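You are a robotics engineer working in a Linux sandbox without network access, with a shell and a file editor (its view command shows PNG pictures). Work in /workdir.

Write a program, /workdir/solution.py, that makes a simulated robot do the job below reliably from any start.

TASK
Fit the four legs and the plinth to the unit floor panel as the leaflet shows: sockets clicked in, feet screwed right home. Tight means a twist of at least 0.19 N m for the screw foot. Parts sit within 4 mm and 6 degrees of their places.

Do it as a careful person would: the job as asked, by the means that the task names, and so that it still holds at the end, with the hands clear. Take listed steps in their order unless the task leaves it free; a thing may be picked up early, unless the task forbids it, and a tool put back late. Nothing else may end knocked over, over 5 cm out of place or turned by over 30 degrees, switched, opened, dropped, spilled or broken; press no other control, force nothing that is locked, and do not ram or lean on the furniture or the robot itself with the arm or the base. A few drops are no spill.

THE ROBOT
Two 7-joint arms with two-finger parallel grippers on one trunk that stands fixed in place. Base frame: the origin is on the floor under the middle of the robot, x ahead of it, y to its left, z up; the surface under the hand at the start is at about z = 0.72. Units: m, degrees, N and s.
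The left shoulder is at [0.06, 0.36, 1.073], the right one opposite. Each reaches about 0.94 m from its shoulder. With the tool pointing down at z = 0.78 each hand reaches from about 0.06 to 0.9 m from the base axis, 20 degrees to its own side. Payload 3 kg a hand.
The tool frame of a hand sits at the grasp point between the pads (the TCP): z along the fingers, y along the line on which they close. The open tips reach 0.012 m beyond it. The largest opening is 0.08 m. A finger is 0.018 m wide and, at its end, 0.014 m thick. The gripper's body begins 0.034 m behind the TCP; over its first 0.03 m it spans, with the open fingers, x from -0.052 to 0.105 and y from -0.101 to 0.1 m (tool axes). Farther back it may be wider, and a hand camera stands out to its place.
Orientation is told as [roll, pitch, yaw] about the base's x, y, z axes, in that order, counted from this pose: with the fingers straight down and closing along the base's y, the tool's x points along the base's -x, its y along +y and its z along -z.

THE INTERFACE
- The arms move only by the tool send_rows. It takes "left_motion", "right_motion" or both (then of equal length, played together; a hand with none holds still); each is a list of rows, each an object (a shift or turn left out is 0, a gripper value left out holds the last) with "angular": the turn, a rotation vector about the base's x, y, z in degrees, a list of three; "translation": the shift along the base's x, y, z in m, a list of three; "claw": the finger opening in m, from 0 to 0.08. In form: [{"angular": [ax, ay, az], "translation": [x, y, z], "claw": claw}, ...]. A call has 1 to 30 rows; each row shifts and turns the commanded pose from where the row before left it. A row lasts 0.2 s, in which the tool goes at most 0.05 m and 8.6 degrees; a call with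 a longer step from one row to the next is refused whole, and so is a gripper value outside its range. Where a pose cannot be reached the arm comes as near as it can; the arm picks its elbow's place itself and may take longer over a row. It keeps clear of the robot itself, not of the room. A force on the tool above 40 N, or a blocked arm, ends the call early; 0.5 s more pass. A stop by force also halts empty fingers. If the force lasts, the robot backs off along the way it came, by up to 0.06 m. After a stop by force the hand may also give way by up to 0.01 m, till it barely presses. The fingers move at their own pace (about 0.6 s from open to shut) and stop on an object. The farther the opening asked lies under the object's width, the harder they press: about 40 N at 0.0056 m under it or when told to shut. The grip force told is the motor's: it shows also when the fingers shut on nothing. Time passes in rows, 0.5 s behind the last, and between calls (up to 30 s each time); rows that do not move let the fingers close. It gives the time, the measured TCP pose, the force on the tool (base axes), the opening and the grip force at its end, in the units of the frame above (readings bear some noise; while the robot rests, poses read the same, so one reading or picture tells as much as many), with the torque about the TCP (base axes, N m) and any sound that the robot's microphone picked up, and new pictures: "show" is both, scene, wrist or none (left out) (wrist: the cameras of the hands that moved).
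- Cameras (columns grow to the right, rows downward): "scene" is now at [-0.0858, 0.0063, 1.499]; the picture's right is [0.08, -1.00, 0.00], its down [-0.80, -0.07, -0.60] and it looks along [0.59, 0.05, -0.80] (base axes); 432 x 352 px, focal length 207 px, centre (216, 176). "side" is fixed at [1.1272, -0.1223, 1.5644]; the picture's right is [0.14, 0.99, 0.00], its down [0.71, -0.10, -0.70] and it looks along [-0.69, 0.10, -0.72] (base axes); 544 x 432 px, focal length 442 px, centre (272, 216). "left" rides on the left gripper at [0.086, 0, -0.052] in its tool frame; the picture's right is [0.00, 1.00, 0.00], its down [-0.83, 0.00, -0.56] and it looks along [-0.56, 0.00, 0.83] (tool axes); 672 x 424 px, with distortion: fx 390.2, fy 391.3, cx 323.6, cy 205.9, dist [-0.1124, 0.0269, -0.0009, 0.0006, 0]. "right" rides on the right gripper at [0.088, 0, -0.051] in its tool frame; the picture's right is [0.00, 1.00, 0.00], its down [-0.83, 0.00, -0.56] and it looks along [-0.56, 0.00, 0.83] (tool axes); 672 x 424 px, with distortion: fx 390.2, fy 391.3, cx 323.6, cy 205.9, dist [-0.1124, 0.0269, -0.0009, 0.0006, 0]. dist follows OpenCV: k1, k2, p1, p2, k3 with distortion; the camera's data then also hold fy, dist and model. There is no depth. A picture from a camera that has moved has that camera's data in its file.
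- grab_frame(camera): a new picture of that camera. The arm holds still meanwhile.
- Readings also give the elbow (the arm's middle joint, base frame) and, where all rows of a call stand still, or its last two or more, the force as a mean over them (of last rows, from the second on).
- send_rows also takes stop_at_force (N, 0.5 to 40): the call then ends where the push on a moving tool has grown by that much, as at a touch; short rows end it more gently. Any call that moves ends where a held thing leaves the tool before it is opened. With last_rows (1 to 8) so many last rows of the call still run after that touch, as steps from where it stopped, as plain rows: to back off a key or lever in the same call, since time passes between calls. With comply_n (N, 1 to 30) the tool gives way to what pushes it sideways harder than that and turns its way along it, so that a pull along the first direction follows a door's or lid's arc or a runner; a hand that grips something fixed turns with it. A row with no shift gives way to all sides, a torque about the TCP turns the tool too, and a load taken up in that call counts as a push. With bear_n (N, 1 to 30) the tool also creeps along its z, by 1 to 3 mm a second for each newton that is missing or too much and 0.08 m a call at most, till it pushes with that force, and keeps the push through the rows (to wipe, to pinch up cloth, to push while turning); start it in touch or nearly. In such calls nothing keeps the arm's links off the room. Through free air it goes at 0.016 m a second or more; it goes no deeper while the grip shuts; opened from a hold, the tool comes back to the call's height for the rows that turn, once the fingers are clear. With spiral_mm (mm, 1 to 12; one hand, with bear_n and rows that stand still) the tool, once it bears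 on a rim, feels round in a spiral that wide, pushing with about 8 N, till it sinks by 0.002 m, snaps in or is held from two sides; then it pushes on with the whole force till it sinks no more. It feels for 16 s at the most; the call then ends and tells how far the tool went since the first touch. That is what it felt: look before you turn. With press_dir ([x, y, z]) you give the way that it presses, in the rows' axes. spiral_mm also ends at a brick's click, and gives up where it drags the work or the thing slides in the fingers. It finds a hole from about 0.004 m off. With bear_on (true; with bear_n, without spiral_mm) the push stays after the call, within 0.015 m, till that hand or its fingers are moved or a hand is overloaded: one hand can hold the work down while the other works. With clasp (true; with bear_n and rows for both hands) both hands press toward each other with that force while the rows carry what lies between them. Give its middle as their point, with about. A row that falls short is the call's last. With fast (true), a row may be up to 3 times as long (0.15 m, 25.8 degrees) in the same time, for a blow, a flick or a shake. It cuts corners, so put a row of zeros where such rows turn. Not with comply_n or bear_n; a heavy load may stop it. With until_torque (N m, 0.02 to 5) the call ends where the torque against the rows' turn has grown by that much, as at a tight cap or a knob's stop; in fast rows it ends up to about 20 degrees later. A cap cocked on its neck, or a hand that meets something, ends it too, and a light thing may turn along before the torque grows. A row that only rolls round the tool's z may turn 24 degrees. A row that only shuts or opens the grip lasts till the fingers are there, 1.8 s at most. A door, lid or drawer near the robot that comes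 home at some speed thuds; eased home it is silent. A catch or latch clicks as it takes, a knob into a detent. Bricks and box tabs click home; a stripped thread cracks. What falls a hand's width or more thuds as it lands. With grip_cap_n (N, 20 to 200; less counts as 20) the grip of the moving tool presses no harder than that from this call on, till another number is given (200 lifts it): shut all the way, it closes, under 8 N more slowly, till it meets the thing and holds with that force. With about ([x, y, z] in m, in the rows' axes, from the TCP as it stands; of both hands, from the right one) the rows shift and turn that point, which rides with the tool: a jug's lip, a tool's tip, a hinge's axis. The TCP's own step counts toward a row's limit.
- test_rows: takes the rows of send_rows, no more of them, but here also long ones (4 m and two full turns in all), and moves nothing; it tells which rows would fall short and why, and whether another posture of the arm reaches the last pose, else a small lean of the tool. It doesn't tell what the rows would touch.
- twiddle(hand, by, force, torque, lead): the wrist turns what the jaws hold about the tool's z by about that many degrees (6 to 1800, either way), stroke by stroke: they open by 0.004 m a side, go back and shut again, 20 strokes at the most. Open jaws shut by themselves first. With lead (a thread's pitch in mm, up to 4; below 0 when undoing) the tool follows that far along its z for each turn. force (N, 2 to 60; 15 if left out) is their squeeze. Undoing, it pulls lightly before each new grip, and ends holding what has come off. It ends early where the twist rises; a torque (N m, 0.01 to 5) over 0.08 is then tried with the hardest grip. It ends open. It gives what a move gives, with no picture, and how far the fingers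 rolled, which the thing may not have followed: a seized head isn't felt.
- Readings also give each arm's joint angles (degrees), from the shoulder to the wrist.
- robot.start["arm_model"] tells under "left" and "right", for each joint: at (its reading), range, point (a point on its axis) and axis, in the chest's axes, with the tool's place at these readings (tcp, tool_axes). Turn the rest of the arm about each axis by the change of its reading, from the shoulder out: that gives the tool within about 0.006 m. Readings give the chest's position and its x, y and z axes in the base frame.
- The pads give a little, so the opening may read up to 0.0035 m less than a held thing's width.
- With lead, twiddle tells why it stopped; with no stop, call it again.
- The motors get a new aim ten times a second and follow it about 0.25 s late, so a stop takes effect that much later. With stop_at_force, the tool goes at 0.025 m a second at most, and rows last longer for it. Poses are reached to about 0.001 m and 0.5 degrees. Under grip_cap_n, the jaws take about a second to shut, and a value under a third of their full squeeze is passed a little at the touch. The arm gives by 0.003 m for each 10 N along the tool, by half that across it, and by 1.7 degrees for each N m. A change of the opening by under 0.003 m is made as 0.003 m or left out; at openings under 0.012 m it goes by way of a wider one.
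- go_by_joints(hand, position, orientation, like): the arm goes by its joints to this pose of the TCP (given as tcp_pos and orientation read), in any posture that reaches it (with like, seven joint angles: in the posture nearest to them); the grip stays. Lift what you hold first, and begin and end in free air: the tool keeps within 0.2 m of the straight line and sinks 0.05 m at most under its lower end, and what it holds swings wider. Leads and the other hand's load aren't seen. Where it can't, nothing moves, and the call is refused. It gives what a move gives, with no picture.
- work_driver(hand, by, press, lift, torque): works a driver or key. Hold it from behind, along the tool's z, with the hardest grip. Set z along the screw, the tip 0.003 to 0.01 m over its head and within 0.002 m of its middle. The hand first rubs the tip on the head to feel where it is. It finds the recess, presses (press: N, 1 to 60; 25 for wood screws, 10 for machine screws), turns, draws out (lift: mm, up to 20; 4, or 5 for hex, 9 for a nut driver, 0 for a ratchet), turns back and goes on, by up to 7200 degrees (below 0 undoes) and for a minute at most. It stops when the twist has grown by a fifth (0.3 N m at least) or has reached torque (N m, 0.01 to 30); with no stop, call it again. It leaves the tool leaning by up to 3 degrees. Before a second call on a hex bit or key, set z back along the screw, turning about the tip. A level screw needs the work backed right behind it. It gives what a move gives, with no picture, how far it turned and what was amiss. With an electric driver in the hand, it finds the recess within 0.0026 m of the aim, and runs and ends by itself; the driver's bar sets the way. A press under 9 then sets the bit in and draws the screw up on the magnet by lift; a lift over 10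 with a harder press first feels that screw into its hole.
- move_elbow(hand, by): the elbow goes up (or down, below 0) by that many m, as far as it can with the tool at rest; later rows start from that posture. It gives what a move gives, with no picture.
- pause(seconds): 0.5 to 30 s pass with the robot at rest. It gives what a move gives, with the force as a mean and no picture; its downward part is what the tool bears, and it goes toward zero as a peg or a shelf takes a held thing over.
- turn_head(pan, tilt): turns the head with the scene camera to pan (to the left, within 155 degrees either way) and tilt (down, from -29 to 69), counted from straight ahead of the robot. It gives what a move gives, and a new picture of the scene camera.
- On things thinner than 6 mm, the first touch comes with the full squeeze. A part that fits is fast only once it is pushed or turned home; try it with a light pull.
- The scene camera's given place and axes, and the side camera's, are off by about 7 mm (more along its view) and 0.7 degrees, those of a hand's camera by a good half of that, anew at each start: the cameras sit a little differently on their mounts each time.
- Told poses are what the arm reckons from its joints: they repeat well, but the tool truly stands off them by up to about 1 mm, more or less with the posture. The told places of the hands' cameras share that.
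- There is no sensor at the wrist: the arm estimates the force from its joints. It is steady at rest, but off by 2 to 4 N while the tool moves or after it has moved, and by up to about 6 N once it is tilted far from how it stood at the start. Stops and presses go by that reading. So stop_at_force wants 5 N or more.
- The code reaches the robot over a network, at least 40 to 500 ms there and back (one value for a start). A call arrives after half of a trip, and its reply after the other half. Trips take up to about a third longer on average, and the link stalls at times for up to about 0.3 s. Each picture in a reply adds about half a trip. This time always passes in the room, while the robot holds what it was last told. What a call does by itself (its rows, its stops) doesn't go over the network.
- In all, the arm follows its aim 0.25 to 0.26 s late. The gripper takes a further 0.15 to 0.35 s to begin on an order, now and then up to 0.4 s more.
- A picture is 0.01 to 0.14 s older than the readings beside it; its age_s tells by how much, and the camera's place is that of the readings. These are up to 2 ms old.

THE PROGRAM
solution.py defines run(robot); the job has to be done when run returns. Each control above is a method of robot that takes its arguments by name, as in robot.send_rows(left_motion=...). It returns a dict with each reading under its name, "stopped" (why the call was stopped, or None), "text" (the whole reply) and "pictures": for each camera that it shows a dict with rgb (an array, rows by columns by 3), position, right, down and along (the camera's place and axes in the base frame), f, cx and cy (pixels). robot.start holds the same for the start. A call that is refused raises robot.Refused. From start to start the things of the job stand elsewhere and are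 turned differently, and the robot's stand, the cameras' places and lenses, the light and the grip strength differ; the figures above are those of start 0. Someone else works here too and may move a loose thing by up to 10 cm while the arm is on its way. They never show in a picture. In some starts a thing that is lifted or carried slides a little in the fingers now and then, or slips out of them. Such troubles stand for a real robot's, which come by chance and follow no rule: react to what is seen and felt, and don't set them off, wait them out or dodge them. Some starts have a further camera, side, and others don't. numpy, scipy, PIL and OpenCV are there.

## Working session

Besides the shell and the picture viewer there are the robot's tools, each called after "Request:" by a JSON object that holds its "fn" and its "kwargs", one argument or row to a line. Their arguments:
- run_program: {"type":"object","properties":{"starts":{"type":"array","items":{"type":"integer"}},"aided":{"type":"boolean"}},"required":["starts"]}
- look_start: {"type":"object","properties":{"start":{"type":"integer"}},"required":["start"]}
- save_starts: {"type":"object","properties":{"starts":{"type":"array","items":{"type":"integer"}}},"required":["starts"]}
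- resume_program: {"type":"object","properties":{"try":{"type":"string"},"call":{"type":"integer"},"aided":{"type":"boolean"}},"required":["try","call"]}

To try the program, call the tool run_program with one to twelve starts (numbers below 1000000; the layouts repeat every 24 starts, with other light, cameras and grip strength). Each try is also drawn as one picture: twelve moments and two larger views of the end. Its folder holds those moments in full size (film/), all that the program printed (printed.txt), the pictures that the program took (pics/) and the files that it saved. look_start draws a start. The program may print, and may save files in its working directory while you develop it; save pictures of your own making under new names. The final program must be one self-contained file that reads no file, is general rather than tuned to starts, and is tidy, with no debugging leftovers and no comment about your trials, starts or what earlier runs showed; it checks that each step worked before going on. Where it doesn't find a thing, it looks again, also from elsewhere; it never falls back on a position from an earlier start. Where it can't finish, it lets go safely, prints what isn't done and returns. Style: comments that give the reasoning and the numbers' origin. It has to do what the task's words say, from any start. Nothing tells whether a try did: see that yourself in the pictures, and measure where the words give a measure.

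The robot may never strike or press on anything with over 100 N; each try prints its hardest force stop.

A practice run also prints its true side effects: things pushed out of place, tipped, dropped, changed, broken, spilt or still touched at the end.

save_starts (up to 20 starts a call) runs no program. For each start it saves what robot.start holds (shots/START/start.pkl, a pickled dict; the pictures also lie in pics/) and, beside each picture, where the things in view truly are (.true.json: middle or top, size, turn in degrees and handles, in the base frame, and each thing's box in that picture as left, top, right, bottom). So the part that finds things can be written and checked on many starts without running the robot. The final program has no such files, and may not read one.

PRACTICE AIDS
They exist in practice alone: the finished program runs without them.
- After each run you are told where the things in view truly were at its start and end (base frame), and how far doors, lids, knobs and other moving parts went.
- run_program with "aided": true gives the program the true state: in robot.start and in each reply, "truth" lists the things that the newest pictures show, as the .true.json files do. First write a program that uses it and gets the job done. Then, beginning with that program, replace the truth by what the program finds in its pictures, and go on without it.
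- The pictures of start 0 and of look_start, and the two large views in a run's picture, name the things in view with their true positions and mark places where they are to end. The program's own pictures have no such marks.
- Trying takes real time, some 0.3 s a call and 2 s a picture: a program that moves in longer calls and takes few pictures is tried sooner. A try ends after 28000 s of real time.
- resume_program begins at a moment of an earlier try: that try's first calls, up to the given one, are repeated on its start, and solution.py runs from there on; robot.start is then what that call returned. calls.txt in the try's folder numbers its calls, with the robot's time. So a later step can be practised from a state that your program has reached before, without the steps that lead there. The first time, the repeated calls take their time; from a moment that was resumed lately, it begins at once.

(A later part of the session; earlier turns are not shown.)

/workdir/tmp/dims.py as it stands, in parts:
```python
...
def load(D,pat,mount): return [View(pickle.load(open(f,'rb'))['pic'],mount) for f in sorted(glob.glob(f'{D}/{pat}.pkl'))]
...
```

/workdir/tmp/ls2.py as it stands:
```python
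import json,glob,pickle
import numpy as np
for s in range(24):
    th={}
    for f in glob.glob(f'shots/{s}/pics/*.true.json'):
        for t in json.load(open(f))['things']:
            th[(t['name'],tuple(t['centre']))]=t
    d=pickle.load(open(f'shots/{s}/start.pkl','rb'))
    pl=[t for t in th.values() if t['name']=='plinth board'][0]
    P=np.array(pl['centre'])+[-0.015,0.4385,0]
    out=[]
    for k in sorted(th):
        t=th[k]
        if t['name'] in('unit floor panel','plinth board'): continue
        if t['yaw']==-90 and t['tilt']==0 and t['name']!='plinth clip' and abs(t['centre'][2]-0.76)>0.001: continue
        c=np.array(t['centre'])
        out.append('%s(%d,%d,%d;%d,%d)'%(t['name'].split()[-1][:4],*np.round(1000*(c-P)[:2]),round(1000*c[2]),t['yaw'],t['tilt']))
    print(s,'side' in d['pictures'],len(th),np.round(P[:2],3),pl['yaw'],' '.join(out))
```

```bash
cd /workdir; python3 tmp/ls2.py; cat tmp/mont.py; ls runs/006_start2 runs/007_start0 | head -100; python3 -c "import cv2, scipy, numpy, sys; print(cv2.__version__, scipy.__version__, numpy.__version__, sys.version)"
```

```text
0 True 16 [0.473 0.037] -90.0 sock(-146,466,749;123,58) tube(-132,-263,791;156,0) clip(159,266,745;-172,0) clip(160,388,745;141,0) foot(193,-352,738;0,64)
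1 True 16 [0.673 0.186] -90.0 sock(-124,450,748;-127,25) tube(-145,-284,791;-58,0) clip(156,452,744;-167,27) clip(166,262,745;-91,0) foot(-162,-382,760;-176,0)
2 True 16 [0.623 0.088] -90.0 tube(-131,-260,791;79,0) tube(248,-247,734;2,90) clip(150,276,745;-67,0) clip(185,394,742;153,22) foot(140,-314,758;146,47)
3 True 16 [0.473 0.037] -90.0 sock(-145,456,748;152,24) sock(25,472,740;-92,24) tube(-157,-271,791;178,0) clip(146,464,740;-23,22) clip(176,334,745;32,0) foot(-158,-328,760;-90,0) leaf(330,-20,853;-91,0)
4 True 16 [0.623 0.136] -90.0 tube(-162,-288,791;-114,0) clip(123,470,737;-173,25) clip(162,304,745;-101,0) foot(283,-355,745;-109,180)
5 True 16 [0.623 0.087] -90.0 sock(-160,428,749;-67,25) sock(-17,487,745;-104,108) tube(-141,-266,791;97,0) clip(137,420,745;-135,0) clip(140,284,745;176,0) foot(-138,-324,760;-1,0)
6 True 16 [0.723 0.136] -90.0 sock(4,472,740;92,24) clip(94,434,745;18,0) clip(117,286,745;-26,0) foot(-161,-284,760;-68,0) foot(167,-363,761;-6,5)
7 True 16 [0.523 0.186] -90.0 sock(-133,489,745;104,108) tube(-147,-274,791;117,0) tube(267,-233,734;100,90) clip(152,388,745;136,0) clip(156,312,745;-85,0) foot(59,-282,760;157,0)
8 True 16 [0.623 0.087] -90.0 sock(-100,480,745;98,108) sock(59,444,750;13,25) tube(-160,-296,791;-89,0) tube(256,-264,734;84,90) clip(102,282,745;64,0) clip(166,403,745;-129,0) foot(-152,-365,761;92,6)
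9 True 16 [0.623 0.186] -90.0 sock(85,406,755;153,24) tube(250,-248,734;-139,90) clip(129,312,745;-93,0) clip(181,446,738;-41,29) foot(-161,-314,760;-48,0)
10 True 16 [0.623 0.087] -90.0 tube(-134,-266,791;-83,0) clip(123,390,745;-90,0) clip(176,256,745;2,0) foot(-157,-336,760;-87,0)
11 True 16 [0.423 0.088] -90.0 sock(-2,460,748;179,17) tube(268,-349,734;-168,90) clip(168,318,745;-13,0) clip(172,399,745;46,0) leaf(341,1,853;-102,0)
12 True 16 [0.573 0.088] -90.0 sock(51,472,740;-98,24) tube(-164,-296,791;22,0) tube(279,-213,734;-95,90) clip(119,316,745;-90,0) clip(123,390,745;-90,0) foot(253,-312,745;-130,180)
13 True 16 [0.623 0.087] -90.0 sock(-101,452,748;126,24) sock(-6,493,745;119,108) tube(-143,-292,791;72,0) clip(93,364,745;19,0) clip(179,392,744;150,27) foot(59,-280,760;-77,0)
14 True 16 [0.573 0.136] -90.0 sock(7,484,745;-97,108) tube(-145,-272,791;23,0) clip(103,433,745;51,0) clip(154,296,745;6,0)
15 True 16 [ 0.573 -0.014] -90.0 sock(35,484,745;81,108) tube(-162,-286,791;-157,0) clip(112,280,745;136,0) clip(139,430,745;-113,0) foot(-164,-366,760;-23,0)
16 True 16 [0.523 0.087] -90.0 sock(-149,466,749;123,58) tube(-140,-285,791;179,0) clip(130,282,745;47,0) clip(132,382,745;79,0) foot(201,-363,739;-62,64)
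17 True 16 [ 0.523 -0.013] -90.0 sock(34,462,748;120,24) tube(-136,-282,791;4,0) clip(166,298,745;0,0) clip(192,378,738;-91,27) foot(167,-350,761;-154,7)
18 True 16 [0.573 0.136] -90.0 sock(26,450,748;-126,25) tube(-154,-274,791;20,0) clip(136,440,745;83,0) clip(147,282,745;61,0)
19 True 16 [0.623 0.036] -90.0 tube(-152,-267,791;175,0) clip(113,450,745;129,0) clip(125,314,745;-92,0) foot(-162,-368,760;60,0)
20 True 16 [0.623 0.088] -90.0 tube(-135,-268,791;114,0) tube(255,-266,734;180,90) clip(139,424,745;-45,0) clip(175,252,745;-83,0) foot(-163,-340,760;63,0) foot(49,-324,760;169,0)
21 True 16 [0.623 0.087] -90.0 sock(-52,458,748;-131,24) sock(72,448,749;-1,20) tube(-157,-285,791;-141,0) clip(138,288,745;-34,0) clip(166,404,745;18,0)
22 True 16 [0.573 0.088] -90.0 sock(-118,458,748;162,20) sock(37,475,740;83,24) tube(-137,-284,791;93,0) clip(158,306,745;79,0) clip(185,387,742;141,21) foot(-10,-280,760;165,0) foot(206,-355,738;26,64)
23 True 16 [0.573 0.188] -90.0 sock(-143,482,745;86,108) clip(142,288,745;37,0) clip(180,440,742;-162,27) foot(-161,-340,760;-105,0)
import sys,cv2,numpy as np
# usage: mont.py out cols scale files...
out,cols,sc=sys.argv[1],int(sys.argv[2]),float(sys.argv[3])
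ims=[]
for f in sys.argv[4:]:
    rot=False
    if f.endswith(':r'): f=f[:-2];rot=True
    crop=None
    if '@' in f:
        f,c=f.split('@');crop=[int(v) for v in c.split(',')]
    im=cv2.imread(f)
    if crop: im=im[crop[1]:crop[3],crop[0]:crop[2]]
    if rot: im=im[::-1,::-1].copy()
    ims.append(cv2.resize(im,None,fx=sc,fy=sc,interpolation=cv2.INTER_CUBIC if sc>1 else cv2.INTER_AREA))
H=max(i.shape[0] for i in ims);W=max(i.shape[1] for i in ims)
rows=(len(ims)+cols-1)//cols
M=np.zeros((rows*H,cols*W,3),np.uint8)
for k,i in enumerate(ims):
    M[k//cols*H:k//cols*H+i.shape[0],k%cols*W:k%cols*W+i.shape[1]]=i
cv2.imwrite(out,M)
runs/006_start2:
cal_left0.pkl
cal_left0.png
cal_left1.pkl
cal_left1.png
cal_left2.pkl
cal_left2.png
cal_left3.pkl
cal_left3.png
cal_left4.pkl
cal_left4.png
cal_left5.pkl
cal_left5.png
cal_left6.pkl
cal_left6.png
cal_right0.pkl
cal_right0.png
cal_right1.pkl
cal_right1.png
cal_right2.pkl
cal_right2.png
cal_right3.pkl
cal_right3.png
cal_right4.pkl
cal_right4.png
cal_right5.pkl
cal_right5.png
cal_right6.pkl
cal_right6.png
calls.txt
film
film.png
pics
printed.txt
scene.pkl
solution.py
sur_left0.pkl
sur_left0.png
sur_left1.pkl
sur_left1.png
sur_left2.pkl
sur_left2.png
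sur_right0.pkl
sur_right0.png
sur_right1.pkl
sur_right1.png
sur_right2.pkl
sur_right2.png

runs/007_start0:
cal_left0.pkl
cal_left0.png
cal_left1.pkl
cal_left1.png
cal_left2.pkl
cal_left2.png
cal_left3.pkl
cal_left3.png
cal_left4.pkl
cal_left4.png
cal_left5.pkl
cal_left5.png
cal_left6.pkl
cal_left6.png
cal_right0.pkl
cal_right0.png
cal_right1.pkl
cal_right1.png
cal_right2.pkl
cal_right2.png
cal_right3.pkl
cal_right3.png
cal_right4.pkl
cal_right4.png
cal_right5.pkl
cal_right5.png
cal_right6.pkl
cal_right6.png
calls.txt
clip0.pkl
clip0.png
clip1.pkl
clip1.png
clip2.pkl
clip2.png
clip3.pkl
clip3.png
clip4.pkl
clip4.png
film
film.png
foot0.pkl
foot0.png
foot1.pkl
foot1.png
foot2.pkl
foot2.png
foot3.pkl
foot3.png
grip0.pkl
4.12.0 1.16.1 2.3.5 3.13.15 (main, Aug  5 2026, 12:25:43) [GCC 15.3.0]
```

View /workdir/start0/pics/000_side.png

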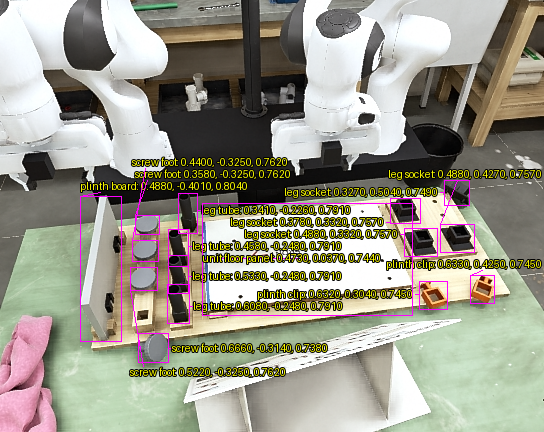

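```bash
cd /workdir; python3 tmp/mont.py tmp/a.png 3 0.8 runs/006_start2/sur_*.png runs/006_start5/sur_*.png; cat runs/006_start2/solution.py | tail -40
```

```text
        n=max(1,int(np.ceil(max(np.linalg.norm(p-p0)/step,np.linalg.norm(rv)/astep))))
        row={'translation':list((p-p0)/n),'angular':list(rv/n)}
        if claw is not None: row['claw']=claw
        k=n
        while k>0:
            m=min(k,30);k-=m
            s.last=s.r.send_rows(**{h+'_motion':[row]*m},**kw)
            if s.last['stopped']: print('STOP',s.last['stopped']);break
        s.cmd[h]=(p,R)
        q,Q=s.pose(h)
        if s.last['stopped'] or np.linalg.norm(q-p)>0.004:
            print('off',np.round(q-p,4)); s.cmd[h]=(q,Q)
        return s.last
    def look(s,h,t,d,R,name=None):
        p=np.array(t)-R@(CAMP+CAMA*d)
        s.move(h,p,R)
        return s.snap(h,name)
    def snap(s,h,name=None):
        r=s.r.grab_frame(camera=h); pic=r['pictures'][h]
        name=name or 'v%03d'%s.n; s.n+=1
        pickle.dump({'pic':pic,'truth':r.get('truth'),'tcp':s.last.get(h+'_tcp_pos'),'ori':s.last.get(h+'_orientation')},open(name+'.pkl','wb'))
        cv2.imwrite(name+'.png',pic['rgb'][::-1,::-1,::-1])
        return r
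import time
def run(robot):
    t0=time.time()
    b=Bot(robot)
    pl=[t for t in robot.start['truth'] if t['name']=='plinth board'][0]
    P=np.array(pl['centre'])+[-0.015,0.4385,0]; P[2]=0.753
    b.move('right',[0.35,-0.5,1.1]); b.move('left',[0.35,0.55,1.1])
    r=robot.turn_head(pan=8,tilt=50); pickle.dump({'pic':r['pictures']['scene'],'truth':r.get('truth')},open('scene.pkl','wb'))
    for h,sg in(('left',1),('right',-1)):
        T=P+[-0.03,sg*0.13,0]
        for i,(r_,p_,y_,d) in enumerate([(0,25,0,0.3),(0,-5,0,0.3),(0,10,-60*sg,0.26),(0,30,-100*sg,0.24),(0,10,50*sg,0.26),(20,20,0,0.26),(-20,20,0,0.33)]):
            b.look(h,T,d,rpy(r_,p_,y_),'cal_%s%d'%(h,i))
        T=P+[0,sg*0.36,0]
        for i,(dx,p_) in enumerate([(-0.1,25),(0.05,20),(0.2,10)]):
            b.look(h,T+[dx,0,0],0.38,rpy(0,p_,0),'sur_%s%d'%(h,i))
        b.move(h,[0.35,0.55*sg,1.1],rpy(0,0,0))
    print(time.time()-t0)
```

View /workdir/tmp/a.png

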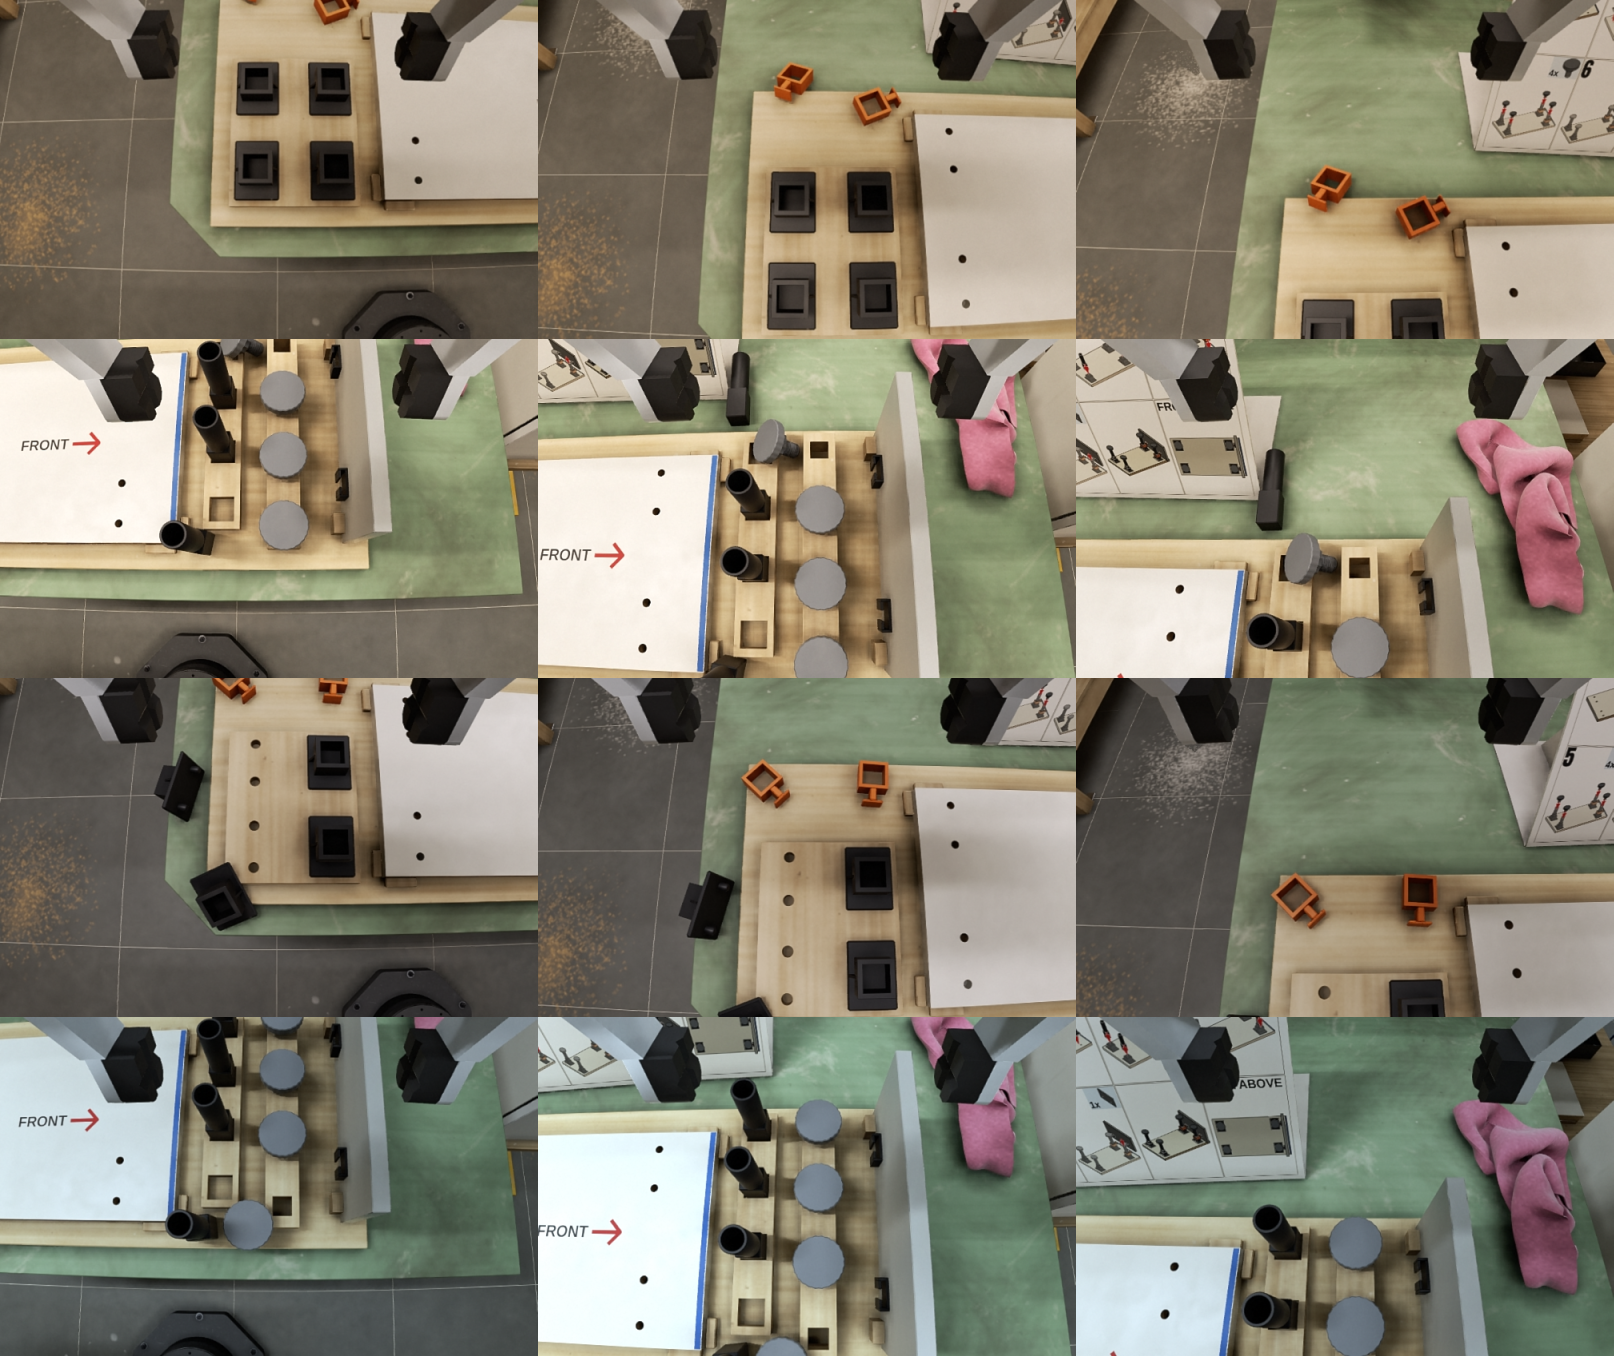

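```bash
cd /workdir; cat > tmp/q1.py <<'E'
import pickle,numpy as np,cv2
ims=[]
for s in range(24):
    d=pickle.load(open(f'shots/{s}/start.pkl','rb'))
    if s%4==0: print(s,d['left_tcp_pos'],d['right_tcp_pos'],d['left_orientation'],d['head pan, tilt'],d['chest position'])
print(d.keys()); print(d['arm_model']['left']['range'], d['arm_model']['right']['range'])
P=np.array([[pickle.load(open(f'shots/{s}/start.pkl','rb'))[h+'_tcp_pos'] for h in('left','right')] for s in range(24)]);print(P.min(0),P.max(0))
for s in (2,5,6,7):
    ims.append(pickle.load(open(f'runs/006_start{s}/scene.pkl','rb'))['pic']['rgb'][...,::-1])
cv2.imwrite('tmp/a.png',cv2.resize(np.vstack([np.hstack(ims[:2]),np.hstack(ims[2:])]),None,fx=1.4,fy=1.4,interpolation=cv2.INTER_CUBIC))
E
python3 tmp/q1.py; cat dev/exp3.py | head -30
```

```text
0 [0.4802, 0.0694, 1.0184] [0.5251, -0.4031, 1.0808] [0.0, 0.0, 0.0] [4.7, 53.5] [0.0001, 0.0001, 1.073]
4 [0.5728, 0.1933, 1.0839] [0.5946, -0.2429, 1.0514] [0.0, 0.0, 0.0] [10.0, 49.9] [-0.0001, 0.0001, 1.0729]
8 [0.4781, 0.0818, 0.9994] [0.474, -0.2356, 1.0267] [0.0, 0.0, 0.0] [4.5, 43.2] [0.0, 0.0001, 1.0731]
12 [0.5071, 0.1211, 1.041] [0.5174, -0.352, 1.0267] [0.0, 0.1, 0.0] [6.3, 49.8] [-0.0, 0.0001, 1.073]
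16 [0.5498, 0.1541, 1.0284] [0.5909, -0.3541, 1.0732] [0.1, 0.0, 0.1] [10.7, 51.9] [-0.0001, 0.0002, 1.0731]
20 [0.5973, 0.1274, 1.0795] [0.5519, -0.2996, 1.0081] [0.0, 0.0, 0.0] [1.2, 47.3] [0.0, -0.0001, 1.0728]
dict_keys(['stopped', 'text', 't', 'left_tcp_pos', 'left_orientation', 'left_ft_force', 'left_torque', 'left_grip_width', 'left_grip_force', 'left_joint angles', 'left_elbow', 'right_tcp_pos', 'right_orientation', 'right_ft_force', 'right_torque', 'right_grip_width', 'right_grip_force', 'right_joint angles', 'right_elbow', 'chest position', 'chest axes', 'head pan, tilt', 'pictures', 'arm_model'])
[[-164.0, 164.0], [-99.0, 99.0], [-164.0, 164.0], [6.0, 174.0], [-164.0, 164.0], [-33.0, 179.0], [-209.0, 119.0]] [[-164.0, 164.0], [-99.0, 99.0], [-164.0, 164.0], [6.0, 174.0], [-164.0, 164.0], [-33.0, 179.0], [-209.0, 119.0]]
[[ 0.4781 -0.0306  0.98  ]
 [ 0.3591 -0.4257  0.9845]] [[ 0.6538  0.2741  1.0855]
 [ 0.6201 -0.1927  1.0808]]
def run(robot):
    b=Bot(robot); P=np.array([0.473,0.0363,0.753])
    h='right'
    t=P+[-0.082,-0.155,0.09]
    b.move(h,t,rpy(0,0,0)); grip(b,h,0.0); rows(b,h,[{'translation':[0,0,0.001]}]*10,'tubepull',stop_at_force=10); tr(b,h,'tube',t)
    b.move(h,t); grip(b,h,0.06); b.move(h,t+[0,0,0.12])
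    b.move('right',[0.35,-0.5,1.1])
    h='left'
    for c,yaw,dx in(([0.641,0.3049],-172,-0.082),([0.6404,0.419],141,0.082)):
        u=np.array([np.cos(np.radians(yaw)),np.sin(np.radians(yaw)),0]); src=np.array([*c,0.7355+0.0155])-0.013*u
        R=rpy(0,35,(yaw+360)%360-180)
        b.move(h,[src[0],src[1],0.95],R,claw=0.06); b.move(h,src+[0,0,0.03]); b.move(h,src,step=0.01); rep(b,h,'at'); grip(b,h,0.0)
        b.move(h,src+[0,0,0.2]); dst=P+[dx,-0.155+0.013,0.029+0.0155]
        b.move(h,dst+[0,0,0.14],rpy(0,35,90)); b.move(h,dst+[0,0,0.094],step=0.02); rep(b,h,'over'); tr(b,h,'clip',dst)
        rows(b,h,[{'translation':[0,0,-0.0048]}]*20,'down',stop_at_force=8); tr(b,h,'clip',dst)
        rows(b,h,[{}]*8,'bear',bear_n=10); tr(b,h,'clip',dst)
        grip(b,h,0.06); b.move(h,b.cmd[h][0]+[0,0.03,0.02]); b.move(h,b.cmd[h][0]+[0,0.02,0.14]); tr(b,h,'clip',dst)
    b.move('left',[0.35,0.55,1.1],rpy(0,0,0))
    h='right'
    for x,dx,tq in((0.44,-0.082,0.3),(0.358,0.082,0.6)):
        src=np.array([x,-0.325,0.782]); dst=P+[dx,-0.155,0.117+0.017]
        b.move(h,src+[0,0,0.2],rpy(0,0,-90),claw=0.075); b.move(h,src,step=0.03); grip(b,h,0.0); b.move(h,src+[0,0,0.2]); rep(b,h,'lifted')
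        b.move(h,dst+[0,0,0.08],rpy(0,0,0)); b.move(h,dst+[0,0,0.034],step=0.02); tr(b,h,'foot',dst)
        rows(b,h,[{'translation':[0,0,-0.002]}]*17,'down',stop_at_force=6); tr(b,h,'foot',dst)
        if tq>0.5:
            for k in range(2):
                rows(b,h,[{'angular':[0,0,-20]}]*6,'turn',bear_n=5,until_torque=0.2); tr(b,h,'foot',dst)
                grip(b,h,0.07); rows(b,h,[{'angular':[0,0,20]}]*6,'back'); grip(b,h,0.0)
        for k in range(3):
            b.last=robot.twiddle(hand=h,by=1800,lead=3,torque=tq); b.cmd[h]=b.pose(h); rep(b,h,'twiddle'); tr(b,h,'foot',dst)
```

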